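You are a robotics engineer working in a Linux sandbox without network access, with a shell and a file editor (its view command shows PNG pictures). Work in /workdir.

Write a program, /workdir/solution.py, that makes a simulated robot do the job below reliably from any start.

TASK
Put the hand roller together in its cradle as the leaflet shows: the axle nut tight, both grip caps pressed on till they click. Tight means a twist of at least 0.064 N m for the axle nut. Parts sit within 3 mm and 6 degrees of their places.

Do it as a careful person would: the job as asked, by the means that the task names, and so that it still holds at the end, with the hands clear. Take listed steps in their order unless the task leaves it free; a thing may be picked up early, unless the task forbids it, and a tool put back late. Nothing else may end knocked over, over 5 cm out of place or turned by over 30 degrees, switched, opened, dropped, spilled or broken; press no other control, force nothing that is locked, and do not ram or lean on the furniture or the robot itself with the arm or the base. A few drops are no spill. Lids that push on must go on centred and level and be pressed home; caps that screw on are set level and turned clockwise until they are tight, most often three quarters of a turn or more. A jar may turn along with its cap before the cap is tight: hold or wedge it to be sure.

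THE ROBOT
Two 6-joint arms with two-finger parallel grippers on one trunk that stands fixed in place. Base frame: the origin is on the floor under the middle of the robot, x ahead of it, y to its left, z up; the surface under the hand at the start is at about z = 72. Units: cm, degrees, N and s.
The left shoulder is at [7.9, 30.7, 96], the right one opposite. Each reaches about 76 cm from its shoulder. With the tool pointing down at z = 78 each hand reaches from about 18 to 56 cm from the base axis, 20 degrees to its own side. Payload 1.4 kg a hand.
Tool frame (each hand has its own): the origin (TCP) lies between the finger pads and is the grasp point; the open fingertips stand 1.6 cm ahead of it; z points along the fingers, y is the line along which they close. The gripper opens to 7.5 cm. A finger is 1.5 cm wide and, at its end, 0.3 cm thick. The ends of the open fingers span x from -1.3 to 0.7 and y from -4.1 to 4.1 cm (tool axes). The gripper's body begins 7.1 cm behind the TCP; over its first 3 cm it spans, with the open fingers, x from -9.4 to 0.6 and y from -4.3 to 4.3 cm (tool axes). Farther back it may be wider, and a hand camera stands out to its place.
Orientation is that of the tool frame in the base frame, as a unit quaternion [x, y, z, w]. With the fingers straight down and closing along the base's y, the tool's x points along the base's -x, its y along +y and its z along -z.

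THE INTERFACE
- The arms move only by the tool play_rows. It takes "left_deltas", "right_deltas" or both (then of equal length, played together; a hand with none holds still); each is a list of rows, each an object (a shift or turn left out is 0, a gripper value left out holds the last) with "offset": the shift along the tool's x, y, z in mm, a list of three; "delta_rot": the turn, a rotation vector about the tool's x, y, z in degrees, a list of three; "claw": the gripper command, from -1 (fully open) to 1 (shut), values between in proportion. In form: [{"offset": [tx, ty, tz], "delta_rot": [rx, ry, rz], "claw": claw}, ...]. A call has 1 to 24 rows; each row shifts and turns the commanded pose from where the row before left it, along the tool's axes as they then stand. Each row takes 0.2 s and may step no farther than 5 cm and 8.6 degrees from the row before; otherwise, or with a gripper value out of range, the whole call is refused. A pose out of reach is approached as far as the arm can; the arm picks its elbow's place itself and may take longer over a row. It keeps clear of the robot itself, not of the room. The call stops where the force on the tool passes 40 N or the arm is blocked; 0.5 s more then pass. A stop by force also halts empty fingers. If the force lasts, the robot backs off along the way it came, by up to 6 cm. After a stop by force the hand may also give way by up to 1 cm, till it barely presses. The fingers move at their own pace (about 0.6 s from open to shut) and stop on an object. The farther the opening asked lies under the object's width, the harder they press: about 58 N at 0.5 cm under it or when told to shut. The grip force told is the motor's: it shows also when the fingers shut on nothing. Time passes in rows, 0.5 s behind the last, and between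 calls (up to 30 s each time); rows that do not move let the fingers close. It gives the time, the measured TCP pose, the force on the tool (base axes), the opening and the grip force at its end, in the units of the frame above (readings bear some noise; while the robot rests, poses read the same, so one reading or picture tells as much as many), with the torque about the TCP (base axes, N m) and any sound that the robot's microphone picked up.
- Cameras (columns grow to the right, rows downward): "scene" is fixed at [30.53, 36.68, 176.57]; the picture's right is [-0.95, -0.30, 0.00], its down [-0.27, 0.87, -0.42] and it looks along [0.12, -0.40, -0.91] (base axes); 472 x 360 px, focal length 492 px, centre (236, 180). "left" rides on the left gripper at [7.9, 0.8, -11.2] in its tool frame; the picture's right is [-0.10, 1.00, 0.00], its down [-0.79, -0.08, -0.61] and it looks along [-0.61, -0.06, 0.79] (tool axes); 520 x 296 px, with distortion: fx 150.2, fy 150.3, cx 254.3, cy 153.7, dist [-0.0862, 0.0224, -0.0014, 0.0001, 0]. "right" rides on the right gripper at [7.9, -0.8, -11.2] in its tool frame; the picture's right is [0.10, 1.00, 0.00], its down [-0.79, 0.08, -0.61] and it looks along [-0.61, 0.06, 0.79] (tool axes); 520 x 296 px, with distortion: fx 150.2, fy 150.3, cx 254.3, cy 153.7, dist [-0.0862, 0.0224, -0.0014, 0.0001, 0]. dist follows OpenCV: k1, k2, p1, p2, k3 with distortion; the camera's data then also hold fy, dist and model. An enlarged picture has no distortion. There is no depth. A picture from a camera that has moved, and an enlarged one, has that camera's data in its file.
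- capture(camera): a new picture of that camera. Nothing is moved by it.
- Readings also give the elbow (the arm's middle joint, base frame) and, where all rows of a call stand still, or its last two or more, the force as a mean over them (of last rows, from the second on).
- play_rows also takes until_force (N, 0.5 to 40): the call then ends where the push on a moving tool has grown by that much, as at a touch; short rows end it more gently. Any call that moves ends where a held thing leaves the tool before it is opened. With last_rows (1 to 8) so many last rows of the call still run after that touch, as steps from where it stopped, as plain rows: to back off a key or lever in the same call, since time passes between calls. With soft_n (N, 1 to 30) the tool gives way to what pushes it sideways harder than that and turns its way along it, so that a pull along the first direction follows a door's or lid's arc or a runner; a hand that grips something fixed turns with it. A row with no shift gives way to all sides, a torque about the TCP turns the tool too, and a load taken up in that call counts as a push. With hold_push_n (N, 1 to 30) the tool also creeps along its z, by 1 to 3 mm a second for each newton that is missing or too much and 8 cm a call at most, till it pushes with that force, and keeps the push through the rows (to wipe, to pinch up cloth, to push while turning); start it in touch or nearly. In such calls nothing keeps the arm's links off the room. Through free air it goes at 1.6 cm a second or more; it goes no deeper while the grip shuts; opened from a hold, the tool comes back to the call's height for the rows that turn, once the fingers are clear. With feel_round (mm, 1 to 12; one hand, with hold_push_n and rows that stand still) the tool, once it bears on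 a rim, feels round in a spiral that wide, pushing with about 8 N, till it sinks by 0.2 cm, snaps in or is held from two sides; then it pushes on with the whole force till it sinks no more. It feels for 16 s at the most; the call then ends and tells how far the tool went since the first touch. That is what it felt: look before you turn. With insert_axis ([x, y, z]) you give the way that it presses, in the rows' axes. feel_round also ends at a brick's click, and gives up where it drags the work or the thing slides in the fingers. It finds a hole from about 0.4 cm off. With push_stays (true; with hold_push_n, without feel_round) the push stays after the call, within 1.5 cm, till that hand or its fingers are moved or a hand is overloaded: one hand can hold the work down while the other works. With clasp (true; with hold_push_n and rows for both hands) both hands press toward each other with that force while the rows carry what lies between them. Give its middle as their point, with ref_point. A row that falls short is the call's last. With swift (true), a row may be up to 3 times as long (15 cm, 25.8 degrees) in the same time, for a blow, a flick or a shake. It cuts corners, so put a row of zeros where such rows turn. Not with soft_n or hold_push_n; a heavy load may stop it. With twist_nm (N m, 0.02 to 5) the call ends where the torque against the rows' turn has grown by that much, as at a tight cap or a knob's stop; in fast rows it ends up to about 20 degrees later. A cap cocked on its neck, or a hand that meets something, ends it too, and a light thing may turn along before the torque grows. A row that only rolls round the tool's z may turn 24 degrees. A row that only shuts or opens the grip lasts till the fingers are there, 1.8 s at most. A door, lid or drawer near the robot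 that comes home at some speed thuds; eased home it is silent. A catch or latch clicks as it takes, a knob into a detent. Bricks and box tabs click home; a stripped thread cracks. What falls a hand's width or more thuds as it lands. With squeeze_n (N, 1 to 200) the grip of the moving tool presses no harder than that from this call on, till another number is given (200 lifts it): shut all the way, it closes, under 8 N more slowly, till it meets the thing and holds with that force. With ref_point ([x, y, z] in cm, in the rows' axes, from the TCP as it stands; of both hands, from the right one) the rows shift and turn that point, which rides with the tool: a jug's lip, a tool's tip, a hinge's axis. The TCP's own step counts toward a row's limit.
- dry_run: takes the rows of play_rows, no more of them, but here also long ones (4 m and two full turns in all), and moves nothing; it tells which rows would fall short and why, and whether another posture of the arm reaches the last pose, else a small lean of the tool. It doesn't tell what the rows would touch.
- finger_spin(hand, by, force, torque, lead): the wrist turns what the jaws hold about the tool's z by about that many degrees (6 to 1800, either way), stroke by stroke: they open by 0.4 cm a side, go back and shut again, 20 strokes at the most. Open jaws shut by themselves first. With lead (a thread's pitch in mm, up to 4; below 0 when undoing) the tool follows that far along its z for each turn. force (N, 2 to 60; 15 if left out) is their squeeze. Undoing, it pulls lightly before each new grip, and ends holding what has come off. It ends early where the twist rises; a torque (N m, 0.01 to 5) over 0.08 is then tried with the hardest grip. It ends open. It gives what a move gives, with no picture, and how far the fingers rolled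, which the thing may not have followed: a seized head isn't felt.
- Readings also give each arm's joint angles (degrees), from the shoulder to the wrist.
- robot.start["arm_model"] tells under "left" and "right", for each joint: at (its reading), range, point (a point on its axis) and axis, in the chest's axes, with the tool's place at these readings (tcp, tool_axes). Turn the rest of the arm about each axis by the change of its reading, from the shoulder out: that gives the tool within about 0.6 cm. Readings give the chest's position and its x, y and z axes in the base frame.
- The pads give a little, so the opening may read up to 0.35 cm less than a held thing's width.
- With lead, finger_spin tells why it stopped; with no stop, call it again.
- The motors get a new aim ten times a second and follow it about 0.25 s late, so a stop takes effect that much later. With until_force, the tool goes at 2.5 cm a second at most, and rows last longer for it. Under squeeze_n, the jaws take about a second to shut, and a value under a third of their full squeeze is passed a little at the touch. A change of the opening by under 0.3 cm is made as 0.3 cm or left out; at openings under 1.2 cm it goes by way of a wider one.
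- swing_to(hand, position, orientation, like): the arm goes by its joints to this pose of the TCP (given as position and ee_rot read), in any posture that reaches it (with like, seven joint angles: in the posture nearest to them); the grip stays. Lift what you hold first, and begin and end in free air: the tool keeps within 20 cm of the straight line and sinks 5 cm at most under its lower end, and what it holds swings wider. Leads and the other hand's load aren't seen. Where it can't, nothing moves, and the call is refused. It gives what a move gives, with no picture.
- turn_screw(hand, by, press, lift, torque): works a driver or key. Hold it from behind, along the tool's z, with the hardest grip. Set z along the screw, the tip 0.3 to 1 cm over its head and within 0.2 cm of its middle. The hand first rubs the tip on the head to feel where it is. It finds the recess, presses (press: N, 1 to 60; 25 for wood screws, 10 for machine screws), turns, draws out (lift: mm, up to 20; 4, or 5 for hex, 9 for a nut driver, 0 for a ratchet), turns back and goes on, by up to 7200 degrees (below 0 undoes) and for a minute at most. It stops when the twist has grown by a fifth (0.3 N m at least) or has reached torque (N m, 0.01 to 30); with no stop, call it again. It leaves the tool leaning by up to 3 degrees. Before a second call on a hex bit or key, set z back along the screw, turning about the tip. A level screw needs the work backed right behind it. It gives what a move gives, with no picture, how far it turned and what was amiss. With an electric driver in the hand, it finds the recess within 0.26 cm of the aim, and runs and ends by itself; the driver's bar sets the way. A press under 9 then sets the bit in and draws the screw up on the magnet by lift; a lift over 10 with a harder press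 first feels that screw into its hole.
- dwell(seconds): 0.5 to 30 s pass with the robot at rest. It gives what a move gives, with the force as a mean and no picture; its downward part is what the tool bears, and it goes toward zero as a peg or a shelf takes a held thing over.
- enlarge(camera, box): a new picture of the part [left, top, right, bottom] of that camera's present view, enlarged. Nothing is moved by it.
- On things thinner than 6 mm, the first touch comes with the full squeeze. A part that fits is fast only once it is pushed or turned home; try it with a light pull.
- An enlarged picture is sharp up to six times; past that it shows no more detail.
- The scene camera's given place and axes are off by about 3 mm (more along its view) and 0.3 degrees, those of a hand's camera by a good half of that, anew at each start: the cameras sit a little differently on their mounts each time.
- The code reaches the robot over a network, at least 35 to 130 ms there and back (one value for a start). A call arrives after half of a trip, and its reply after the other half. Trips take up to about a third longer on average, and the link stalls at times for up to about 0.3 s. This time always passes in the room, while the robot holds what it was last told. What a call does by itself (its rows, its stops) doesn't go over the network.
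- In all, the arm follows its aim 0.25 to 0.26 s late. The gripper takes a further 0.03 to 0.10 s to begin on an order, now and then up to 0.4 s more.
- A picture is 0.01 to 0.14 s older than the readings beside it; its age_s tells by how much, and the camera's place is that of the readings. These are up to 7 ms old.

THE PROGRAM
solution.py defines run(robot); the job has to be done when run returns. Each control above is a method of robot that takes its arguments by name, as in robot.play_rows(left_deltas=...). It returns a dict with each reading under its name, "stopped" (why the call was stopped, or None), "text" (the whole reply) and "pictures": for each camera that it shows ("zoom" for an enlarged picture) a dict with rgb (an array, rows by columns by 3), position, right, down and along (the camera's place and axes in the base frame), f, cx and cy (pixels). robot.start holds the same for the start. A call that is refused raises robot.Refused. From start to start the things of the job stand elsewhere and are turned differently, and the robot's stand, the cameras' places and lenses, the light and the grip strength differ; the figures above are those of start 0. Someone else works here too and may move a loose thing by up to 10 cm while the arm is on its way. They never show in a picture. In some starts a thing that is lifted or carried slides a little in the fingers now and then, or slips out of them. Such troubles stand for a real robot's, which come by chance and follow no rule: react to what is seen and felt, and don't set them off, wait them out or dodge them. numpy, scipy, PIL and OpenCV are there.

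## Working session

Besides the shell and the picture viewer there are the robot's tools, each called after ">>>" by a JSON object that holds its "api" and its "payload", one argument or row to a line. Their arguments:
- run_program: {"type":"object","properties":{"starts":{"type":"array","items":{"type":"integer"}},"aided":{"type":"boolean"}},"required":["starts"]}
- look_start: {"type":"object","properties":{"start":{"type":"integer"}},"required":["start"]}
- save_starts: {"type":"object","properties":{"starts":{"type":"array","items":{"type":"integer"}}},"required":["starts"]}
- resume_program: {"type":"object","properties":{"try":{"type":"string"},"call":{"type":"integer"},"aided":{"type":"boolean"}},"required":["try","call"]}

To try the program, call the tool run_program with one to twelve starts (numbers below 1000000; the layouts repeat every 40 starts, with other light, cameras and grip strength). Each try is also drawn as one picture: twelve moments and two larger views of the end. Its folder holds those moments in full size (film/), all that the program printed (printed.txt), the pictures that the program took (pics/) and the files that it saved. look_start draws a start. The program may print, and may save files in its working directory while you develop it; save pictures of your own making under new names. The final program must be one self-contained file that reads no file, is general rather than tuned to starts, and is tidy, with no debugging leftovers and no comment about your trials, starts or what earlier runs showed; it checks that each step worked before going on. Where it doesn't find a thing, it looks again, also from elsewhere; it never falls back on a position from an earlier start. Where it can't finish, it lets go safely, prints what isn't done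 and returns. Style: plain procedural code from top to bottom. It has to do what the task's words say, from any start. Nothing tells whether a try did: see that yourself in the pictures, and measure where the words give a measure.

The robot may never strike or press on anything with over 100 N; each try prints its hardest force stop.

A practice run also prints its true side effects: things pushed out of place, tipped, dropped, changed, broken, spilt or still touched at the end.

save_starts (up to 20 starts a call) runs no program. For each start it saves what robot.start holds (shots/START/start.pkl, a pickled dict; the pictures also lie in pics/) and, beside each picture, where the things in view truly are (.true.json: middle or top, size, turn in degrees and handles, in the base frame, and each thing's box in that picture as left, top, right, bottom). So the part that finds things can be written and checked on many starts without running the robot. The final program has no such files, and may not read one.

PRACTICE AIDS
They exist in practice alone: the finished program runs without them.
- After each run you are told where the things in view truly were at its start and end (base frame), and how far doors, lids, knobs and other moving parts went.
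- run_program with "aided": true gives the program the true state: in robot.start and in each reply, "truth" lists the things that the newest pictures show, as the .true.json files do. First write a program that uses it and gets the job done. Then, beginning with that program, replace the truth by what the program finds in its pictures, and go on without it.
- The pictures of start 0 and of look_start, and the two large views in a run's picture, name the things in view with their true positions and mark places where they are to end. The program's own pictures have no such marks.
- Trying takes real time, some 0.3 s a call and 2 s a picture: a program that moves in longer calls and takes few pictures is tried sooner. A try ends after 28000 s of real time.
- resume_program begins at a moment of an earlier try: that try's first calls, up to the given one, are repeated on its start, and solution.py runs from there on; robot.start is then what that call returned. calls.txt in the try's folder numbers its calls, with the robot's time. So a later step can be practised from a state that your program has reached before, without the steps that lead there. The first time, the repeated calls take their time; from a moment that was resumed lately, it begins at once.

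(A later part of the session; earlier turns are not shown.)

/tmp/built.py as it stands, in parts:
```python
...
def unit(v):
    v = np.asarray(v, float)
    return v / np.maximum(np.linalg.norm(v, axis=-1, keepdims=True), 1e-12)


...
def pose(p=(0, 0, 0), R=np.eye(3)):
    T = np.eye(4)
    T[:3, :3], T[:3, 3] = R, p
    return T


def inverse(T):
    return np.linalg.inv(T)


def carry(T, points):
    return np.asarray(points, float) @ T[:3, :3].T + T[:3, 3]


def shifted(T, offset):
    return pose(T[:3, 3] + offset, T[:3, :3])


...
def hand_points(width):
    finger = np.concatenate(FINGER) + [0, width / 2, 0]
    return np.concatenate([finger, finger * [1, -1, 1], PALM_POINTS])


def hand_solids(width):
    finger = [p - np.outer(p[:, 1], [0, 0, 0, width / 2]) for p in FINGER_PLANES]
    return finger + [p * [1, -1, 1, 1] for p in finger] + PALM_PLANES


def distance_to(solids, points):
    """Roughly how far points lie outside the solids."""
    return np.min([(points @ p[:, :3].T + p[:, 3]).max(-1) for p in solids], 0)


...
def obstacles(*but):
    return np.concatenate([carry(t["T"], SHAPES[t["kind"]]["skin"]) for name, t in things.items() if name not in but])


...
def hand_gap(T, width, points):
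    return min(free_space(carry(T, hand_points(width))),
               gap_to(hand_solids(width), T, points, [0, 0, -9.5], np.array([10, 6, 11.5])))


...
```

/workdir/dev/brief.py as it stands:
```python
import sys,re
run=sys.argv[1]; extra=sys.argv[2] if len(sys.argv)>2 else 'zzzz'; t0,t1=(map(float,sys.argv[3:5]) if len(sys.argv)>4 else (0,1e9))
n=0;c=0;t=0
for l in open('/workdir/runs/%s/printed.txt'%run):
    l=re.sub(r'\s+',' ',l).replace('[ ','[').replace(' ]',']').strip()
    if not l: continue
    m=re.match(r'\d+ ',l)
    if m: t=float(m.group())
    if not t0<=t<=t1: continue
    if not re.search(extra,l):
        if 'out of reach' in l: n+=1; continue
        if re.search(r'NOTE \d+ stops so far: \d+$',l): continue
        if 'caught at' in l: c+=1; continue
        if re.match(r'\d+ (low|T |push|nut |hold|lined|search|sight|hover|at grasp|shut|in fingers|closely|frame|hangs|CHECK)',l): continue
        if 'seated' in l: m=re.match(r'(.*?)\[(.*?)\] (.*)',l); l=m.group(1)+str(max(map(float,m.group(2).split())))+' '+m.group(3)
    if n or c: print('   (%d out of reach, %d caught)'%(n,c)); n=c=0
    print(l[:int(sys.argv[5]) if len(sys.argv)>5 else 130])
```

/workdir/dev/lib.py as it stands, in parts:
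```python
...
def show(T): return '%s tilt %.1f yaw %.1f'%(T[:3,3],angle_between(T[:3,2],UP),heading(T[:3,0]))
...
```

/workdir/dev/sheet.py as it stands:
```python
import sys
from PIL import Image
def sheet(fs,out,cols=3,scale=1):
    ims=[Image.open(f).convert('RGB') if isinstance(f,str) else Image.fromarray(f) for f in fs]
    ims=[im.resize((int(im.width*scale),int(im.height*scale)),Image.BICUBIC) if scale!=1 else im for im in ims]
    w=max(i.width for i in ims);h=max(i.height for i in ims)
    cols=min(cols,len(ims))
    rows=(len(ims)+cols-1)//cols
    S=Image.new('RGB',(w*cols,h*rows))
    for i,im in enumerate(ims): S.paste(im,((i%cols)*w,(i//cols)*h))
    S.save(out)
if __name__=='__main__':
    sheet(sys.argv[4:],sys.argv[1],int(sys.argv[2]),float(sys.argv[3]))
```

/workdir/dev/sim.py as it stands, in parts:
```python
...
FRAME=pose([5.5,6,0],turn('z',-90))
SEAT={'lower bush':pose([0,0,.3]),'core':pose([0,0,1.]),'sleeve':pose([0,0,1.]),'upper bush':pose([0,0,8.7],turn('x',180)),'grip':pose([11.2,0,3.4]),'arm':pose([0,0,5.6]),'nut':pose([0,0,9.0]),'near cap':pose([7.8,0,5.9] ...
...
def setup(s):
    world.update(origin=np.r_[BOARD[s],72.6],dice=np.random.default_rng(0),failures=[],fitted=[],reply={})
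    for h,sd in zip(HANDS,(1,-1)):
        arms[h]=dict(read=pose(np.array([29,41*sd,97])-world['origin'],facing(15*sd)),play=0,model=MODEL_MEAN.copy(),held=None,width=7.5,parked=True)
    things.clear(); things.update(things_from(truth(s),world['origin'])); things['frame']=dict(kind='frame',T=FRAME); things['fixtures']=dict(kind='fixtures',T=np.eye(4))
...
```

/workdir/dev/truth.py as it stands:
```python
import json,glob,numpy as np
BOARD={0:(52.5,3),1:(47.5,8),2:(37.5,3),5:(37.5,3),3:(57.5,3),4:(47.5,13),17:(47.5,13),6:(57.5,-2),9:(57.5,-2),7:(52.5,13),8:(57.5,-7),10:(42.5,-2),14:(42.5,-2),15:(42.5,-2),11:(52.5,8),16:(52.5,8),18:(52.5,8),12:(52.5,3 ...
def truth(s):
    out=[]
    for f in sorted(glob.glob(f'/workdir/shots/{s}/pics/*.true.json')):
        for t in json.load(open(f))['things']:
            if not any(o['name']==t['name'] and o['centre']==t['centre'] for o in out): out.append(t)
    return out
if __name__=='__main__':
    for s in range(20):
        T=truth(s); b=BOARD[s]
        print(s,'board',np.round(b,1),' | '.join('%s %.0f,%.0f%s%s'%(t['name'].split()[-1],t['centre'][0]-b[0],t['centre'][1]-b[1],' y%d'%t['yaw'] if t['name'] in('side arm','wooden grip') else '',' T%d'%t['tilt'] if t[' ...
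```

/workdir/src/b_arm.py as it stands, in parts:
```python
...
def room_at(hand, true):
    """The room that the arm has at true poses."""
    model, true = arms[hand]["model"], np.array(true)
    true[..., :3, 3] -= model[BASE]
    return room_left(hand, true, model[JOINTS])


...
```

```bash
cd /workdir/dev; cat t_far.py sim.py; cat lib.py; ls ../runs | tail -20
```

```text
from sim import *
import truth as TR
for s,y in [tuple(map(int,a.split(','))) for a in sys.argv[1:]]:
    setup(s); world['origin'][1]=y; print('start',s,world['origin'])
    for n in SEAT:
        if n not in things: continue
        for hop in range(4 if n in('grip','arm') else 0):
            t=time.time(); st=STEPS[n]
            try: p,last=plan_way(n,shifted(FRAME@SEAT[n],st['stop']*UP),st['gates'][0][0]+1.6-st['stop'])
            except Trouble as e: print(' ',n,'NONE %.1fs'%(time.time()-t)); break
            E=p['end']@p['grasp']
            print(' ',n,'%.1fs'%(time.time()-t),p['hand'],'%.1f'%p['worth'],short(p['start']@p['grasp']),short(E),'x',E[:3,0],'room %.1f'%room_at(p['hand'],E),show(p['end']),'' if last else 'RELAY')
            if last: break
            things[n]['T']=come_to_rest(things[n]['kind'],p['end'])
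        things[n]['T']=FRAME@SEAT[n]
from lib import *
from truth import truth,BOARD
def things_from(tr,origin):
    out={}; caps=0
    for t in tr:
        k=t['name'].split()[-1]
        if k in('board','leaflet','frame'): continue
        R=turn('z',t['yaw'])@turn('x',t.get('tilt',0) if t.get('tilt',0)>45 else 0)
        name=k
        if k=='bush': name='upper bush' if t.get('tilt',0)>90 else 'lower bush'
        if k=='cap': name=('near cap','far cap')[caps]; caps+=1
        out[name]=dict(kind=k,T=pose(np.array(t['centre'])-origin-R@SHAPES[k]['middle'],R))
    return out
FRAME=pose([5.5,6,0],turn('z',-90))
SEAT={'lower bush':pose([0,0,.3]),'core':pose([0,0,1.]),'sleeve':pose([0,0,1.]),'upper bush':pose([0,0,8.7],turn('x',180)),'grip':pose([11.2,0,3.4]),'arm':pose([0,0,5.6]),'nut':pose([0,0,9.0]),'near cap':pose([7.8,0,5.9]),'far cap':pose([14.6,0,5.9])}
LIFT={'lower bush':9,'core':10.5,'sleeve':10.5,'upper bush':4.5,'grip':4.6,'arm':2.8,'nut':2.6,'near cap':2.4,'far cap':2.4}
def setup(s):
    world.update(origin=np.r_[BOARD[s],72.6],dice=np.random.default_rng(0),failures=[],fitted=[],reply={})
    for h,sd in zip(HANDS,(1,-1)):
        arms[h]=dict(read=pose(np.array([29,41*sd,97])-world['origin'],facing(15*sd)),play=0,model=MODEL_MEAN.copy(),held=None,width=7.5,parked=True)
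    things.clear(); things.update(things_from(truth(s),world['origin'])); things['frame']=dict(kind='frame',T=FRAME); things['fixtures']=dict(kind='fixtures',T=np.eye(4))
def desc(T): 
    return 'dir %s x%.0f'%(T[:3,2],heading(-T[:3,0]))
def short(T): return '%s'%np.round(T[:3,2],2)
if __name__=='__main__':
  for s in map(int,sys.argv[1:]):
    setup(s); print('start',s,BOARD[s])
    for n in SEAT:
        if n not in things: continue
        for hop in range(4):
            t=time.time(); end=shifted(FRAME@SEAT[n],[0,0,2.4 if n=='lower bush' else 0.05])
            try: p,last=plan_way(n,end,LIFT[n]); p['relay']=not last
            except Trouble as e: print(' ',n,'NONE %.1fs'%(time.time()-t)); break
            if p['worth']<-2 or hop: print(' ',n,things[n]['T'][:2,3]+world['origin'][:2],'%.1fs'%(time.time()-t),p['hand'],'%.1f'%p['worth'],short(p['start']@p['grasp']),short(p['end']@p['grasp']),'g',short(p['grasp']),'y',p['grasp'][:3,1],'RELAY '+show(p['end']) if p['relay'] else '')
            if not p['relay']: break
            k=things[n]['kind']; E=p['end']
            c=[(angle_between(st[2,:3],(E@tn)[2,:3]),i,j) for i,st in enumerate(STANCES[k]) for j,tn in enumerate(GRASPS[k]['turns'])]
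            a,i,j=min(c); E=E@GRASPS[k]['turns'][j]; u=E[:3,:3]@STANCES[k][i][2,:3]
            R=rot(unit(np.cross(u,UP))*np.radians(a))@E[:3,:3]
            things[n]['T']=shifted(resting(k,R),carry(E,SHAPES[k]['middle'])*[1,1,0])
        things[n]['T']=FRAME@SEAT[n]
import glob, os, pickle, sys, time
for _f in sorted(glob.glob('/workdir/src/[a-y]_*.py')):
    exec(compile(open(_f).read(), _f, 'exec'), globals())
cv2.setNumThreads(1)
np.set_printoptions(precision=2,suppress=True,linewidth=170)
from sheet import sheet
LOG=[]
KEEP=('rgb','T','f','centre','hand','tool','width','fixed')
def keep(v,**tags):
    if '/runs/' in os.getcwd():
        e={k:v[k] for k in KEEP if k in v}|tags; e['jpg']=cv2.imencode('.jpg',e.pop('rgb'),[1,97,cv2.IMWRITE_JPEG_SAMPLING_FACTOR,cv2.IMWRITE_JPEG_SAMPLING_FACTOR_444])[1]
        with open('log.pkl','ab') as f: pickle.dump(e,f)
    return v
def save():
    with open('log.pkl','ab') as f: pickle.dump(dict(tag='end',looks=LOOKS,origin=world['origin']),f)
def revive(v):
    return make_view(dict(rgb=v['rgb'],f=v['f'],cx=v['centre'][0]+.5,cy=v['centre'][1]+.5),v['T'])|v
def load(run,tags=None,names=None):
    f=open(f'/workdir/runs/{run}/log.pkl','rb'); L=[]
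    while f.peek(1):
        e=pickle.load(f); L+=e if isinstance(e,list) else [e]
    L=[v for v in L if (not tags or v['tag'] in tags) and (not names or v.get('name') in names)]
    for v in L:
        if 'jpg' in v: v['rgb']=cv2.imdecode(v.pop('jpg'),1)
    return [revive(v) if 'rgb' in v else v for v in L]
def dbg_checkpoint(name): checkpoint(name)
def rectify(v,o,a,b,ra,rb,res):
    """picture on the plane o + s a + t b; s to the right, t upward"""
    s=np.arange(ra[0],ra[1],res);t=np.arange(rb[1],rb[0],-res)
    P=np.array(o,float)+s[None,:,None]*np.array(a,float)+t[:,None,None]*np.array(b,float)
    im=cv2.remap(v['rgb'],project(v,P).astype(np.float32),None,cv2.INTER_CUBIC)
    for k in np.arange(np.ceil(ra[0]*2),ra[1]*2)/2:
        x=int(round((k-ra[0])/res)); cv2.line(im,(x,im.shape[0]-8),(x,im.shape[0]),(255,255,0),1)
        if k%1==0: cv2.putText(im,'%g'%k,(x-5,im.shape[0]-11),0,0.38,(255,255,0))
    for k in np.arange(np.ceil(rb[0]*2),rb[1]*2)/2:
        y=int(round((rb[1]-k)/res)); cv2.line(im,(0,y),(8,y),(255,255,0),1)
        if k%1==0: cv2.putText(im,'%g'%k,(10,y+4),0,0.38,(255,255,0))
    return im
def dbg(*a): print('%5.0f'%world['reply'].get('time',0),*[('%.2f'%x if isinstance(x,(float,np.floating)) else np.array(x) if isinstance(x,tuple) else x) for x in a],flush=True)
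def dbg_keep(v,tag,name=None,T=None):
    keep(v,tag=tag,name=name,fit=T,things={k:dict(t) for k,t in things.items()},time=world['reply'].get('time',0),held=arms[v['hand']]['held'])
def goto(hand,T):
    c=read_of(hand,T); assert room_left(hand,c)>0,(T,joints_for(hand,c))
    r=play(hand,sweep(hand,arms[hand]['read'],c)+[c])
    if r['stopped']: print('STOP',r['stopped'])
TRUTH={}
LIMIT=[2300]
class Abort(Exception): pass
def dbg_reply(reply):
    world["reply"] = {**world.get("reply", {}), **reply}
    if reply.get('time',0)>LIMIT[0]: raise Abort()
    odd=[l for l in (reply.get('text') or '').split('\n') if l.strip() and not l.startswith(('time:','left_','right_','chest'))]
    odd=[l for l in odd if 'picture' not in l and 'zoom' not in l and 'joints allow' not in l and 'of its own' not in l and 'stops so far' not in l]
    if odd: dbg('NOTE',getattr(world.get('robot'),'n',0),' | '.join(odd)[:300])
    for t in reply.get('truth') or []:
        k=(t['name'],tuple(t['centre']),t['yaw']//5,t.get('tilt',0)//3)
        if k not in TRUTH and t['name'] not in('project board',) and 'leaflet' not in t['name']:
            TRUTH[k]=1; dbg('      T',t['name'],np.array(t['centre'])-world['origin'],t['yaw'],t.get('tilt',0))
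LOOKS=[]
def dbg_look(view,fit): world["last_look"]=view; LOOKS.append(np.r_[world['reply'].get('time',0),twist_between(view["T"], fit[0], view["tool"][:3, 3])*[10,10,10,57,57,57]])
def dbg_unfixed(view):
    if not view['fixed']: dbg('UNFIXED'); dbg_keep(view,'unfixed')
def boot(robot):
    wake(robot); find_mat()
def draw(v,things,s=2,others=(),hand=False,crop=None):
    im=cv2.resize(v['rgb'],None,fx=s,fy=s,interpolation=cv2.INTER_CUBIC); im=(255*(im/255.)**0.75).astype(np.uint8)
    P=[]
    for kind,T in things:
        sh=SHAPES[kind] if isinstance(kind,str) else kind
        pts,_=shown_edges(v,sh,T,others); P.append(carry(T,pts))
    if hand: P.append(carry(v['tool'],hand_points(v['width'])))
    for u in (project(v,np.concatenate(P))+0.5)*s-0.5:
        if abs(u).max()<5000: cv2.circle(im,tuple(int(round(x)) for x in u),0 if s<2 else 1,(255,0,255),-1)
    if crop:
        c=((project(v,np.concatenate(P)).mean(0) if len(np.concatenate(P)) else np.array([260,148]))*s).astype(int); w,h=crop
        x=np.clip(c[0]-w//2,0,im.shape[1]-w);y=np.clip(c[1]-h//2,0,im.shape[0]-h); im=im[y:y+h,x:x+w]
    return im
def show(T): return '%s tilt %.1f yaw %.1f'%(T[:3,3],angle_between(T[:3,2],UP),heading(T[:3,0]))
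class Counted:
    def __init__(s,robot,n=0): s._r=robot; s.n=n
    def __getattr__(s,k):
        f=getattr(s._r,k)
        if k in('start','Refused'): return f
        def g(*a,**kw):
            r=f(*a,**kw); s.n+=1; return r
        return g
def checkpoint(tag):
    n=world['robot'].n
    pickle.dump(({k:v for k,v in world.items() if k not in('robot','reply','views','last_look')},arms,things),open('state_%d.pkl'%n,'wb')); dbg('CHECKPOINT',tag,n)
def restore(robot,run,n):
    w,a,t=pickle.load(open('/workdir/runs/%s/state_%d.pkl'%(run,n),'rb'))
    world.update(w); arms.update(a); things.update(t); world['robot']=Counted(robot,n); world['reply']={}
    take_in(robot.start)
def dbg_frame(hand):
    n=arms[hand]['held']; things[n]['T']=tool(hand)@arms[hand]['hold']; C=corners_of(n)
    v=close_up(hand,np.r_[C,C-2*UP]); F=things['frame']['T']
    G,s,_=fit_shape([v],SHAPES['frame'],F,spread_of((0.15,.15,.05),0.01),others_than('frame','fixtures'),0.25); dbg_keep(v,'gate','frame',G)
    return 'frame seen %s %.2f'%((G-F)[:3,3]*10,s)
032_start2
033_start2
034_start0
034_start1
034_start10
034_start14
034_start3
034_start7
035_start11
035_start13
035_start14
035_start17
035_start3
035_start6
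035_start8
035_start9
036_start3
036_start6
036_start8
036_start9
```

```bash
cd /workdir; python3 dev/brief.py 036_start9 'closely|hold|in fingers|caught' | tail -60
```

```text
867 in fingers 0.89 [-0.28 0.26 0.62 0.05 0. 0.02] [4.03 0.02 2.04]
870 hold 1 0.90 [0.16 0.06 -0.27] [-0.11 0.1 0.01] 1.71
898 closely arm -0.03 [-4.59 17.32 1.76] tilt 99.7 yaw 73.1 -> [-4.59 17.32 1.76] tilt 99.7 yaw 73.1
913 closely arm 0.61 [-5.39 17.29 0.92] tilt 86.3 yaw 73.2 -> [-5.39 17.29 0.92] tilt 86.3 yaw 73.2
913 PLAN arm True left -1.36 [-0.06 0.02 -1.] [1. -0.01 0.01] [5.52 5.93 6.68]
930 in fingers 0.92 [-1.27 -0.21 0.06 -0. -0.06 -0.04] [-11.3 0.16 1.22]
933 hold 1 0.78 [-0.56 -0.06 0.] [0.79 0.02 -0.06] 0.24
944 hold 1 0.80 [0.2 0.06 0.16] [0.03 -0.84 -0.11] 0.24
946 hold 1 0.76 [0.02 0.12 0.11] [-0.04 0.2 -0.1] 0.24
946 caught at [0.15 0.04] [0. 0.] [0.24 0.04 2.3] [0.26 0. 2.42 0.24 0.05 2.3 0.23 0.05 2.19]
973 hold 1 0.86 [-0.05 0.19 -0.09] [0.14 1.77 0.01] 0.24
973 caught at [0.01 -0.11] [-0.1 -0.04] [0.11 -0.07 1.69] [0.22 -0.1 1.67 0.01 -0.1 1.67 -0.19 -0.1 1.68]
982 hold 1 0.95 [0.09 0.22 0.05] [-0.3 0.33 -0.15] 0.24
982 caught at [-0.2 0.05] [-0.11 0.03] [-0.04 0. 1.33] [-0.23 0.03 1.35 -0.15 0.03 1.33 -0.07 0.03 1.31]
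1016 hold 1 0.93 [-0.05 -0.01 -0.17] [0.83 1.06 0.08] 0.24
1016 caught at [-0.04 -0.04] [-0.06 0.02] [0.08 -0.11 1.45] [0.17 -0.07 1.4 0.03 -0.09 1.45 -0.16 -0.08 1.5]
1030 hold 1 0.79 [-0.51 0.11 0.03] [0.28 0.71 -0.17] 0.24
1030 caught at [0.01 -0.04] [-0.02 0.1] [-0.07 -0.07 1.37] [-0.02 0.09 1.29 -0.07 0.07 1.36 -0.16 0.07 1.41]
1045 hold 1 0.84 [-0.22 0.23 -0.03] [0.13 1.69 -0.1] 0.24
1045 caught at [0.05 0.26] [-0.01 0.14] [0.1 -0.06 1.08] [0.25 0.13 0.93 0.1 0.08 1.07 -0.08 0.09 1.19]
1061 hold 1 0.93 [0.27 -0.02 -0.24] [0.25 0.66 0.25] 0.24
1061 caught at [-0.06 0.15] [-0.02 0.11] [0.09 -0.13 1.36] [0.02 -0.04 1.35 0.07 -0.04 1.36 0.07 -0.04 1.37]
1083 hold 1 0.91 [0.49 0.1 -0.22] [-0.07 1.74 -0.05] 0.24
1083 caught at [0.01 0.06] [0.03 0.09] [0.04 -0.11 1.34] [0.34 -0.08 1.32 0.05 -0.08 1.33 -0.23 -0.07 1.35]
1094 hold 1 0.84 [0.37 0.05 -0.2] [-0.33 0.82 0.03] 0.24
1094 caught at [-0.17 -0.17] [-0.16 -0.13] [0.02 -0.07 1.31] [-0.02 -0.25 1.31 -0.17 -0.24 1.31 -0.28 -0.24 1.3]
1109 hold 1 0.86 [-0.48 0.04 -0.03] [-0.2 0.37 0.08] 0.24
1109 caught at [0.21 0.12] [0.1 0.13] [0.16 -0.06 1.36] [0.25 0.14 1.27 0.25 0.11 1.36 0.23 0.11 1.43]
1132 hold 1 0.90 [-0.05 0.09 -0.11] [0.57 0.91 0.15] 0.24
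1132 caught at [0.03 0.16] [0.03 0.11] [0.06 -0.06 1.15] [0.08 0.07 1.11 0.11 0.06 1.15 0.08 0.06 1.18]
1151 hold 1 0.89 [0.84 -0.14 -0.41] [0.03 0.93 -0.02] 0.24
1151 caught at [-0.09 -0.02] [-0.17 -0.07] [0.06 0.03 1.34] [0.04 -0.12 1.29 -0.12 -0.14 1.36 -0.29 -0.14 1.42]
1175 hold 1 0.86 [0.83 0.03 -0.37] [-0.01 1.38 0.06] 0.24
1175 caught at [-0.14 -0.13] [-0.07 -0.22] [-0.07 -0.03 1.35] [0.04 -0.34 1.37 -0.16 -0.33 1.35 -0.34 -0.33 1.34]
1196 hold 1 0.91 [0.84 -0.09 -0.46] [0.26 1.31 0.2] 0.24
1196 caught at [-0.02 -0.23] [-0.04 -0.24] [0.09 -0.07 1.31] [0.17 -0.39 1.3 0.04 -0.4 1.33 -0.12 -0.4 1.35]
Trying again: the arm does not go on
1233 closely arm -0.32 [6.07 -16.19 -0.2] tilt 8.0 yaw -148.7 -> [6.07 -16.19 -0.2] tilt 8.0 yaw -148.7
1308 closely arm 0.88 [11.02 -17.91 0.02] tilt 0.2 yaw -134.8 -> [11.02 -17.92 0.] tilt 0.0 yaw -134.8
1308 PLAN arm False right -13.70 [0.56 0.56 -0.61] [0.21 0.77 -0.61] [-10.01 22.44 0.]
1331 in fingers 0.97 [-0.5 0.47 -0.48 -0.08 0.01 0.05] [0.37 0. 5.34]
1334 hold 1 0.98 [0.22 0.06 -0.11] [0.08 0.44 -0.13] 1.71
1357 closely arm 0.71 [-9.94 22.18 0.12] tilt 0.3 yaw -105.6 -> [-9.94 22.19 -0.] tilt 0.0 yaw -105.6
1357 PLAN arm False left -8.33 [0. -0. -1.] [0.84 -0.22 -0.5] [-4.57 17.18 1.38]
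1390 in fingers 0.91 [-0.69 0.29 0.65 0.05 -0.02 0.04] [3.98 -0.01 2.05]
1393 hold 1 0.91 [0.15 0.02 -0.27] [-0.15 0.11 0.04] 1.71
1421 closely arm 0.32 [-4.84 17.34 2.4] tilt 116.1 yaw 74.2 -> [-4.84 17.34 2.4] tilt 116.1 yaw 74.2
1437 closely arm 0.61 [-5.18 17.21 0.9] tilt 86.3 yaw 74.0 -> [-5.18 17.21 0.9] tilt 86.3 yaw 74.0
1437 PLAN arm True left -1.58 [-0.02 0.15 -0.99] [0.99 -0.14 0.01] [5.52 5.93 6.68]
1461 in fingers 0.94 [0.37 0.16 0.1 -0.02 -0.06 0.02] [-11.23 0.15 -0.33]
1464 hold 1 0.83 [-0.12 -0.09 -0.07] [0.63 0.2 0.1] 0.24
1475 hold 1 0.91 [0.4 0.09 0.06] [0.07 0.56 0.02] 0.24
1477 hold 1 0.97 [-0.51 0.08 -0.08] [0.73 0.78 -0.03] 0.24
1477 caught at [0.15 0.1] [0. 0.] [0.18 0.1 2.07] [0.36 0.12 2.16 0.19 0.16 2.06 0.02 0.16 1.97]
1509 hold 1 0.76 [0.13 0.01 0.16] [0.21 -1.22 0.] 0.24
1509 caught at [-0.06 -0.02] [-0.1 -0.07] [0.15 -0.01 1.41] [-0.14 -0.07 1.34 0.09 -0.1 1.41 0.25 -0.1 1.47]
1523 hold 1 0.90 [-0.27 -0.01 -0.25] [0.16 2.18 0.08] 0.24
1539 seated arm 0.81 [0.05 0.09 0.07 -0.01 0.09 0.06 -0.03 0.09 0.06]
Not done: nut, near cap, far cap
REAL 1918 CPU 123 MEM 356
```

```bash
cd /workdir/dev; cat > t_slope.py <<'EOF'
from sim import *
s,y=map(int,sys.argv[1].split(','))
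setup(s); world['origin'][1]=y
for n in SEAT:
    if n=='arm': break
    things[n]['T']=FRAME@SEAT[n]
print(show(things['arm']['T']))
pts=obstacles('arm'); end=shifted(FRAME@SEAT['arm'],0.1*UP)
S=unit(SLOPE); normal=np.cross(S,[0,1,0])
for a in range(0,360,10):
    z=np.cos(np.radians(a))*S+[0,np.sin(np.radians(a)),0]
    if abs(z[1])<0.3: continue
    for sg in (1,-1):
        yv=normal*sg; R=np.c_[np.cross(yv,z),yv,z]
        best=None
        for along in (-0.9,-.6,-.3,0,.3,.6,.9):
            G=pose([3.95,0,1.7]+along*S-R@[-0.05,0,1.25],R)
            g=distance_to(hand_solids(PLATE+FINGER_ROOM),carry(inverse(G),SHAPES['arm']['skin'])).min()
            g2=hand_gap(end@G,1.1,pts)
            if best is None or min(g,g2)>best[0]: best=(min(g,g2),along,G,g,g2)
        _,along,G,g,g2=best
        r=[min(room_at(h,end@G),room_at(h,shifted(end@G,3*UP))) for h in HANDS]
        P=things['arm']['T']@G
        if max(r)>0: print(a,sg,along,'self %.2f seatgap %.2f'%(g,g2),'room',np.array(r),'z',(end@G)[:3,2],'x',(end@G)[:3,0],'| pick gap %.2f'%hand_gap(P,1.6,pts),np.array([room_at(h,P) for h in HANDS]), 'mat %.2f'%carry(G,hand_points(1.6))[:,2].min())
EOF
for a in 3,3 6,-2 8,-7 8,8; do echo $a; python3 t_slope.py $a; done
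```

```text
3,3
[-15.16  -2.48   0.  ] tilt 0.0 yaw 94.0
30 -1 -0.9 self -0.24 seatgap 0.28 room [  3.93 -15.45] z [ 0.5  -0.49 -0.72] x [-0.87 -0.28 -0.41] | pick gap 1.40 [ -8.49 -13.87] mat 1.40
40 -1 0 self -0.22 seatgap 0.18 room [  7.62 -10.7 ] z [ 0.64 -0.43 -0.63] x [-0.77 -0.36 -0.53] | pick gap 0.61 [ -9.54 -16.28] mat 0.61
50 -1 0.3 self -0.19 seatgap 0.28 room [10.71 -6.06] z [ 0.77 -0.36 -0.53] x [-0.64 -0.43 -0.63] | pick gap -1.04 [-10.77 -14.33] mat -1.04
60 -1 0.9 self -0.17 seatgap 0.33 room [12.85 -1.44] z [ 0.87 -0.28 -0.41] x [-0.5  -0.49 -0.72] | pick gap -3.69 [-12.43 -12.23] mat -3.69
70 -1 -0.9 self -0.21 seatgap 0.46 room [9.73 1.39] z [ 0.94 -0.19 -0.28] x [-0.34 -0.53 -0.78] | pick gap -4.26 [-14.41 -13.58] mat -4.26
80 -1 -0.9 self -0.17 seatgap -0.80 room [6.08 3.79] z [ 0.98 -0.1  -0.14] x [-0.17 -0.55 -0.82] | pick gap -6.17 [-15.67 -16.61] mat -6.17
90 -1 -0.9 self -0.09 seatgap -2.16 room [2.65 5.01] z [ 1.  0. -0.] x [-0.   -0.56 -0.83] | pick gap -7.86 [-16.88 -19.19] mat -7.86
100 -1 -0.9 self 0.07 seatgap -4.29 room [-0.53  4.32] z [0.98 0.1  0.14] x [ 0.17 -0.55 -0.82] | pick gap -9.99 [-18.65 -21.33] mat -9.99
110 -1 -0.9 self 0.12 seatgap -6.09 room [-3.35  1.29] z [0.94 0.19 0.28] x [ 0.34 -0.53 -0.78] | pick gap -11.79 [-20.56 -23.02] mat -11.79
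6,-2
[-3.86 -4.34  0.8 ] tilt 0.0 yaw 135.0
30 -1 -0.9 self -0.24 seatgap 0.28 room [  2.52 -11.9 ] z [ 0.5  -0.49 -0.72] x [-0.87 -0.28 -0.41] | pick gap -1.93 [-18.15 -11.67] mat 1.40
40 -1 0 self -0.22 seatgap 0.18 room [ 5.94 -7.02] z [ 0.64 -0.43 -0.63] x [-0.77 -0.36 -0.53] | pick gap -2.24 [-18.03 -14.75] mat 0.61
50 -1 0.3 self -0.19 seatgap 0.28 room [ 8.79 -2.34] z [ 0.77 -0.36 -0.53] x [-0.64 -0.43 -0.63] | pick gap -1.93 [-18.19 -17.67] mat -1.04
60 -1 0.9 self -0.17 seatgap 0.33 room [10.7   2.18] z [ 0.87 -0.28 -0.41] x [-0.5  -0.49 -0.72] | pick gap -2.89 [-18.21 -20.25] mat -3.69
70 -1 -0.9 self -0.21 seatgap 0.46 room [10.98  4.89] z [ 0.94 -0.19 -0.28] x [-0.34 -0.53 -0.78] | pick gap -3.46 [-19.24 -22.59] mat -4.26
80 -1 -0.9 self -0.17 seatgap -0.80 room [7.47 7.15] z [ 0.98 -0.1  -0.14] x [-0.17 -0.55 -0.82] | pick gap -5.37 [-19.47 -24.36] mat -6.17
90 -1 -0.9 self -0.09 seatgap -2.16 room [4.12 6.27] z [ 1.  0. -0.] x [-0.   -0.56 -0.83] | pick gap -7.06 [-19.59 -25.71] mat -7.86
100 -1 -0.9 self 0.07 seatgap -4.29 room [0.93 2.2 ] z [0.98 0.1  0.14] x [ 0.17 -0.55 -0.82] | pick gap -9.19 [-22.17 -26.6 ] mat -9.99
8,-7
8,8Traceback (most recent call last):
  File "/workdir/dev/t_slope.py", line 6, in <module>
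    things[n]['T']=FRAME@SEAT[n]
    ~~~~~~^^^
KeyError: 'upper bush'
Traceback (most recent call last):
  File "/workdir/dev/t_slope.py", line 6, in <module>
    things[n]['T']=FRAME@SEAT[n]
    ~~~~~~^^^
KeyError: 'upper bush'
```

```bash
cd /workdir; for r in 035_start3 035_start6 035_start9 035_start8; do echo == $r; python3 dev/brief.py $r 'CHECKPOINT arm|in fingers|hold|T .*arm|shut' | awk '/CHECKPOINT arm/{f=1} f' | head -22; done
```

```text
== 035_start3
714 CHECKPOINT arm 716
Trying again: the arm cannot be brought to its place
723 CHECKPOINT arm 722
Trying again: the arm cannot be brought to its place
734 CHECKPOINT arm 731
Trying again: the arm cannot be brought to its place
746 CHECKPOINT arm 741
Trying again: the arm cannot be brought to its place
760 CHECKPOINT arm 750
Trying again: the arm cannot be brought to its place
772 CHECKPOINT arm 760
Trying again: the arm cannot be brought to its place
784 CHECKPOINT arm 769
Trying again: the arm cannot be brought to its place
Giving up: the arm could not be fitted
Not done: arm, nut, near cap, far cap
REAL 990 CPU 71 MEM 352
== 035_start6
686 CHECKPOINT arm 610
695 PLAN arm False left -15.96 [0.27 -0.38 -0.88] [0.1 0.37 -0.92] [-10.01 22.44 -0.]
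726 T side arm [-9.03 1.21 2.5] 135.00 7
726 shut 1.72 57.90 [0.6 -0.3 0.6]
726 in fingers 0.99 [0.89 1.36 -0.22 0.02 0.01 0.1] [-3.41 0.06 3.66]
727 T side arm [-9.53 1.51 4.3] 135.00 6
728 T side arm [-9.12 1.21 5.5] 135.00 6
728 hold 1 0.99 [-0.04 0.05 -0.19] [-0.03 0.2 0.04] 1.72
734 T side arm [-11.62 14.71 10.2] -105.00 1
735 T side arm [-11.62 14.81 5.] -105.00 1
735 T side arm [-11.73 14.81 5.] -105.00 1
736 T side arm [-11.73 14.91 4.5] -105.00 1
737 T side arm [-11.73 14.91 3.9] -105.00 1
738 T side arm [-11.83 15.11 3.3] -105.00 0
739 T side arm [-11.93 15.11 2.8] -105.00 0
740 T side arm [-11.83 15.11 2.3] -105.00 0
740 T side arm [-11.53 15.01 2.] -105.00 0
741 T side arm [-11.62 15.11 1.7] -105.00 0
756 PLAN arm True right -12.51 [0.54 0.52 -0.66] [0.38 0.64 -0.66] [5.51 5.92 5.73]
784 shut 1.60 58.20 [0.6 0.6 0.8]
784 in fingers 0.79 [-0.48 -0.16 0.03 -0.02 -0.02 0.06] [-1.49 1.69 4.57]
786 T side arm [-9.23 14.71 3.] -67.00 67
== 035_start9
== 035_start8
800 CHECKPOINT arm 789
808 PLAN arm False right -12.95 [0.03 0.03 -1.] [0.03 -0.13 -0.99] [-13.99 -12.56 0.]
827 shut 1.71 59.00 [0.1 0.2 0.8]
827 in fingers 0.86 [0.19 -0.88 0.05 0.01 0.01 0.08] [4.25 -0.03 1.66]
829 T side arm [-7.4 0.15 4.5] 14.00 6
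830 T side arm [-7.1 0.35 5.3] 14.00 5
830 hold 1 0.87 [0.12 0. -0.22] [-0.24 0.07 0.07] 1.71
835 T side arm [-11.5 -19.35 4.9] -75.00 1
836 T side arm [-11.7 -19.55 4.3] -75.00 0
837 T side arm [-11.7 -19.55 3.9] -75.00 1
838 T side arm [-11.9 -19.65 3.2] -75.00 0
839 T side arm [-11.8 -19.65 2.8] -75.00 0
840 T side arm [-11.6 -19.85 2.3] -75.00 0
840 T side arm [-11.7 -19.95 1.8] -75.00 0
841 T side arm [-11.7 -19.85 1.7] -75.00 0
855 PLAN arm True right -9.92 [0.07 0.52 -0.85] [0.21 0.48 -0.85] [5.52 5.94 5.67]
873 T side arm [-11.6 -19.85 1.7] -75.00 0
873 shut 1.65 58.80 [0.1 0.2 1.2]
873 in fingers 0.96 [1.03 0.02 -0.86 -0.1 -0.04 -0.05] [2.72 -0.89 4.19]
875 T side arm [-11.8 -19.85 3.9] -75.00 1
876 T side arm [-11.6 -19.95 4.7] -75.00 0
876 hold 1 0.96 [0.03 -0.19 -0.14] [0.04 -0.72 0.12] 1.65
```

```bash
cd /workdir; for r in 036_start3 036_start6 036_start9 036_start8; do echo == $r; grep CHECKPOINT runs/$r/printed.txt | tr -s ' ' | tr '\n' ';'; echo; done; for r in 035_start3 035_start6 035_start9 035_start8; do echo == $r; grep CHECKPOINT runs/$r/printed.txt | tr -s ' ' | tr '\n' ';'; echo; done
```

```text
== 036_start3
 95 CHECKPOINT lower bush 55; 179 CHECKPOINT core 147; 248 CHECKPOINT sleeve 223; 410 CHECKPOINT upper bush 416; 557 CHECKPOINT grip 570; 836 CHECKPOINT grip 783; 927 CHECKPOINT grip 852; 1200 CHECKPOINT grip 1075; 1276 CHECKPOINT arm 1150; 1621 CHECKPOINT arm 1540; 1624 CHECKPOINT arm 1542; 1627 CHECKPOINT arm 1544; 1630 CHECKPOINT arm 1546; 1633 CHECKPOINT arm 1548; 1636 CHECKPOINT arm 1550;
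== 036_start6
 89 CHECKPOINT lower bush 53; 193 CHECKPOINT core 162; 264 CHECKPOINT sleeve 242; 455 CHECKPOINT upper bush 478; 657 CHECKPOINT grip 637; 786 CHECKPOINT grip 729; 926 CHECKPOINT arm 849; 1179 CHECKPOINT arm 977; 1392 CHECKPOINT arm 1075; 1604 CHECKPOINT arm 1173; 1795 CHECKPOINT arm 1263; 2018 CHECKPOINT arm 1363; 2229 CHECKPOINT arm 1461;
== 036_start9
 86 CHECKPOINT lower bush 53; 164 CHECKPOINT core 128; 231 CHECKPOINT sleeve 204; 343 CHECKPOINT upper bush 336; 510 CHECKPOINT grip 520; 768 CHECKPOINT arm 788; 1197 CHECKPOINT arm 1237;
== 036_start8
 101 CHECKPOINT lower bush 62; 164 CHECKPOINT core 129; 199 CHECKPOINT core 151; 300 CHECKPOINT core 215; 476 CHECKPOINT sleeve 362; 572 CHECKPOINT upper bush 449; 765 CHECKPOINT upper bush 624; 905 CHECKPOINT grip 766; 962 CHECKPOINT arm 818; 1224 CHECKPOINT arm 1074; 1653 CHECKPOINT arm 1583; 1783 CHECKPOINT arm 1710; 2234 CHECKPOINT arm 2252;
== 035_start3
 95 CHECKPOINT lower bush 55; 162 CHECKPOINT core 127; 231 CHECKPOINT sleeve 202; 366 CHECKPOINT upper bush 360; 382 CHECKPOINT upper bush 370; 588 CHECKPOINT grip 596; 714 CHECKPOINT arm 716; 723 CHECKPOINT arm 722; 734 CHECKPOINT arm 731; 746 CHECKPOINT arm 741; 760 CHECKPOINT arm 750; 772 CHECKPOINT arm 760; 784 CHECKPOINT arm 769;
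== 035_start6
 90 CHECKPOINT lower bush 53; 161 CHECKPOINT core 120; 258 CHECKPOINT sleeve 233; 338 CHECKPOINT upper bush 321; 507 CHECKPOINT grip 476; 538 CHECKPOINT grip 497; 686 CHECKPOINT arm 610; 787 CHECKPOINT arm 683; 1082 CHECKPOINT arm 947; 1257 CHECKPOINT arm 1040; 1453 CHECKPOINT arm 1132; 1648 CHECKPOINT arm 1224; 1843 CHECKPOINT arm 1316;
== 035_start9
 87 CHECKPOINT lower bush 53; 149 CHECKPOINT core 110; 261 CHECKPOINT sleeve 244; 408 CHECKPOINT upper bush 423; 571 CHECKPOINT grip 601; 588 CHECKPOINT grip 609; 623 CHECKPOINT grip 639; 903 CHECKPOINT grip 895; 979 CHECKPOINT grip 941; 991 CHECKPOINT grip 950; 1005 CHECKPOINT grip 960;
== 035_start8
 91 CHECKPOINT lower bush 54; 162 CHECKPOINT core 128; 260 CHECKPOINT sleeve 218; 472 CHECKPOINT upper bush 454; 651 CHECKPOINT grip 619; 800 CHECKPOINT arm 789; 907 CHECKPOINT nut 892; 1490 CHECKPOINT near cap 1232; 1582 CHECKPOINT far cap 1323;
```

```bash
cd /workdir; python3 dev/brief.py 036_start9 '.' 1464 1530 150 | grep -v 'T side' | head -70
```

```text
1464 hold 1 0.83 [-0.12 -0.09 -0.07] [0.63 0.2 0.1] 0.24
1475 hold 1 0.91 [0.4 0.09 0.06] [0.07 0.56 0.02] 0.24
1476 low 2.75 lag 0.00 [2.67 0.02 1.06 0.64 0.01 0.66] [-4.2 4.2 4.] 0.24
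1477 low 2.07 lag 0.00 [2.74 0.65 1.67 1.12 0.96 1.14] [-7.8 5.9 7.1] 0.24
1477 hold 1 0.97 [-0.51 0.08 -0.08] [0.73 0.78 -0.03] 0.24
1477 caught at [0.15 0.1] [0. 0.] [0.18 0.1 2.07] [0.36 0.12 2.16 0.19 0.16 2.06 0.02 0.16 1.97]
1479 low 2.71 lag 0.21 [2.96 1. 1.99 1.04 0.91 1.06] [-2.2 0.8 0.7] 0.24
1480 low 2.40 lag 0.30 [2.52 0.38 2.08 0.44 1.5 0.44] [-3.2 2.6 4.9] 0.24
1481 low 2.03 lag 0.13 [0.83 0.73 0.87 0.63 0.79 0.63] [-5. 4.2 4.3] 0.24
1502 lined up [0.05 0.06]
1504 low 1.81 lag -0.25 [0.02 -0.04 -0.02 0.03 -0.11 0.03] [4.4 -4.1 -6.1] 0.24
1504 low 1.82 lag -0.04 [0.09 0.54 0.67 0.5 1.01 0.5] [-2.6 1.7 2.3] 0.24
1505 low 1.68 lag 0.02 [0.35 0.03 0.75 -0.01 0.93 -0.02] [-2.6 1.3 1.4] 0.24
1506 low 1.37 lag 0.00 [-0.03 0.45 0.4 0.43 0.69 0.43] [-1.9 0.6 1.5] 0.24
1507 low 1.38 lag 0.21 [0.58 -0.03 1.34 -0.1 1.79 -0.1] [-3.4 2.5 2.7] 0.24
1508 low 1.43 lag 0.45 [1.49 -0.3 1.7 -0.53 1.66 -0.53] [3.4 -2.5 -2.9] 0.24
1508 low 1.39 lag 0.61 [1.26 -0.16 1.59 -0.4 1.65 -0.4] [-0.1 -1.2 1.1] 0.24
1509 low 1.41 lag 0.83 [1.05 0.09 1.59 -0.17 1.8 -0.17] [0.6 -0.7 1.4] 0.24
1509 hold 1 0.76 [0.13 0.01 0.16] [0.21 -1.22 0.] 0.24
1509 caught at [-0.06 -0.02] [-0.1 -0.07] [0.15 -0.01 1.41] [-0.14 -0.07 1.34 0.09 -0.1 1.41 0.25 -0.1 1.47]
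1514 lined up [0.05 0.08]
1515 low 1.67 lag -0.38 [-0.2 0.01 -0.47 0.15 -0.56 0.15] [-0.1 -0.5 -2.] 0.24
1516 low 1.84 lag -0.01 [0.53 -0.72 0.41 -0.81 0.19 -0.81] [-2. 2. 1.5] 0.24
1516 low 1.66 lag 0.01 [0.79 0.15 0.79 0.08 0.65 0.08] [-2.6 1.9 1.5] 0.24
1517 low 1.60 lag 0.15 [0.74 0.12 0.76 0.12 0.69 0.12] [-2.6 1.4 0.8] 0.24
1518 low 1.46 lag 0.21 [0.7 0.23 0.65 0.17 0.57 0.17] [-1.9 0.7 1.7] 0.24
1519 low 1.24 lag 0.19 [0.46 0.39 0.46 0.32 0.44 0.32] [-2.6 2. 2.3] 0.24
1520 low 0.99 lag 0.14 [0.86 0.06 0.82 -0.02 0.76 -0.02] [-0.4 -0.3 -0.6] 0.24
1520 T wooden grip [5.49 -5.08 4.5] -90.00 0
1520 low 0.95 lag 0.30 [0.66 0.12 0.8 0.03 0.79 0.03] [-1.3 1.8 1.9] 0.24
1521 low 0.88 lag 0.43 [0.86 0.12 1.18 -0.07 1.26 -0.07] [-4.1 3.2 3.2] 0.24
1522 low 0.91 lag 0.61 [1.06 -0.39 1.11 -0.61 0.99 -0.61] [0.8 -0.3 -1.3] 0.24
1523 low 0.85 lag 0.71 [1.03 -0.34 0.97 -0.57 0.76 -0.56] [1.4 -1.6 0.1] 0.24
1523 hold 1 0.90 [-0.27 -0.01 -0.25] [0.16 2.18 0.08] 0.24
1524 T nylon bush [5.59 6.12 7.9] 84.00 179
1524 T wooden grip [5.49 -5.08 4.7] -90.00 1
1524 T roller frame [5.59 -1.58 5.2] -90.00 1
1526 T wooden grip [5.59 -5.08 4.6] -90.00 3
```

```bash
cd /workdir/dev; python3 brief.py 036_start6 'closely|search|T side' 926 1200; cat view.py; python3 view.py 036_start6 closely arm 0:8
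```

```text
926 seated grip 0.89 [-0.06 -0.01 -0. 0.04 -0.01 -0.02]
934 closely arm 0.87 [-3.91 -4.56 1.48] tilt 6.9 yaw 134.7 -> [-3.91 -4.56 1.48] tilt 6.9 yaw 134.7
934 PLAN arm False left -8.80 [0.27 -0.38 -0.88] [0.58 0.67 -0.46] [3.82 24.43 1.38]
962 T side arm [-9.12 1.29 2.5] 135.00 7
963 T side arm [-9.42 1.49 4.4] 135.00 6
964 T side arm [-9.22 1.39 5.3] 135.00 7
970 T side arm [-3.32 24.69 5.7] 165.00 58
970 T side arm [-3.52 24.89 5.] 165.00 59
971 T side arm [-3.62 24.89 4.6] 165.00 59
972 T side arm [-3.62 24.99 4.1] 165.00 59
973 T side arm [-3.62 25.09 3.5] 165.00 59
974 T side arm [-3.72 25.19 3.1] 165.00 60
975 T side arm [-3.82 25.19 2.6] 165.00 60
976 T side arm [-3.82 25.29 2.] 165.00 60
977 T side arm [-3.82 25.29 1.7] 165.00 57
978 T side arm [-4.12 24.59 1.] 164.00 86
988 closely arm 0.41 [3.49 24.17 1.35] tilt 93.7 yaw 164.2 -> [3.49 24.17 1.35] tilt 93.7 yaw 164.2
988 search arm 0.18 [3.56 24.14 1.31] tilt 93.5 yaw 164.0
1042 search arm 0.49 [3.57 24.03 0.88] tilt 86.1 yaw 164.2
1042 search nut 0.95 [-5.92 -12.24 -0.03] tilt 1.8 yaw -0.2
1042 search near cap 0.95 [-9.03 -18.43 0.02] tilt 1.1 yaw -0.0
1042 search far cap 0.93 [2.08 4.48 0.] tilt 1.6 yaw 5.1
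1100 search arm 0.73 [3.57 24.02 0.86] tilt 85.8 yaw 164.2
1100 search nut 0.94 [-5.92 -12.21 -0.03] tilt 0.3 yaw 8.1
1100 search near cap 0.96 [-9.03 -18.43 0.01] tilt 0.1 yaw -0.4
1100 search far cap 0.89 [2.07 4.48 0.01] tilt 1.0 yaw 6.2
1123 closely arm 0.41 [3.58 24.03 0.88] tilt 86.4 yaw 164.4 -> [3.58 24.03 0.88] tilt 86.4 yaw 164.4
1123 search arm 0.42 [3.56 24.06 0.78] tilt 85.7 yaw 164.3
1179 search arm 0.49 [3.57 24.03 0.88] tilt 86.2 yaw 164.2
1179 search nut 0.96 [-5.94 -12.25 -0.02] tilt 2.5 yaw 1.5
1179 search near cap 0.96 [-9.02 -18.43 0.01] tilt 1.2 yaw 9.7
1179 search far cap 0.89 [2.08 4.49 0.02] tilt 1.0 yaw -1.4
Trying again: the arm is nowhere to be seen
from lib import *
run=sys.argv[1]; tags=sys.argv[2].split(','); names=sys.argv[3].split(',') if len(sys.argv)>3 and sys.argv[3] else None
L=load(run,tags,names)
if len(sys.argv)>4: L=eval('L[%s]'%sys.argv[4])
ims=[]
for v in L:
    if v.get('name') and v['fit'] is None: v['fit']=v['tool']@np.linalg.inv(LAST['tool'])@LAST['fit']
    else: LAST=v
    th=[(v['things'][v['name']]['kind'],v['fit'])] if v.get('name') else [(t['kind'],t['T']) for t in v.get('things',{}).values() if t['kind']!='fixtures']
    oth=[(t['kind'],t['T']) for k,t in v.get('things',{}).items() if k not in(v.get('name'),'fixtures')] if v.get('name') else ()
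    im=draw(v,th,s=1,others=oth) if th else v['rgb'].copy(); cv2.putText(im,'%s %s %.0f'%(v['tag'],v.get('name'),v.get('time',0)),(3,12),0,0.45,(255,255,0)); ims.append(im)
print(len(ims)); sheet(ims[:12],'/workdir/pics/a.png',3)
8
```

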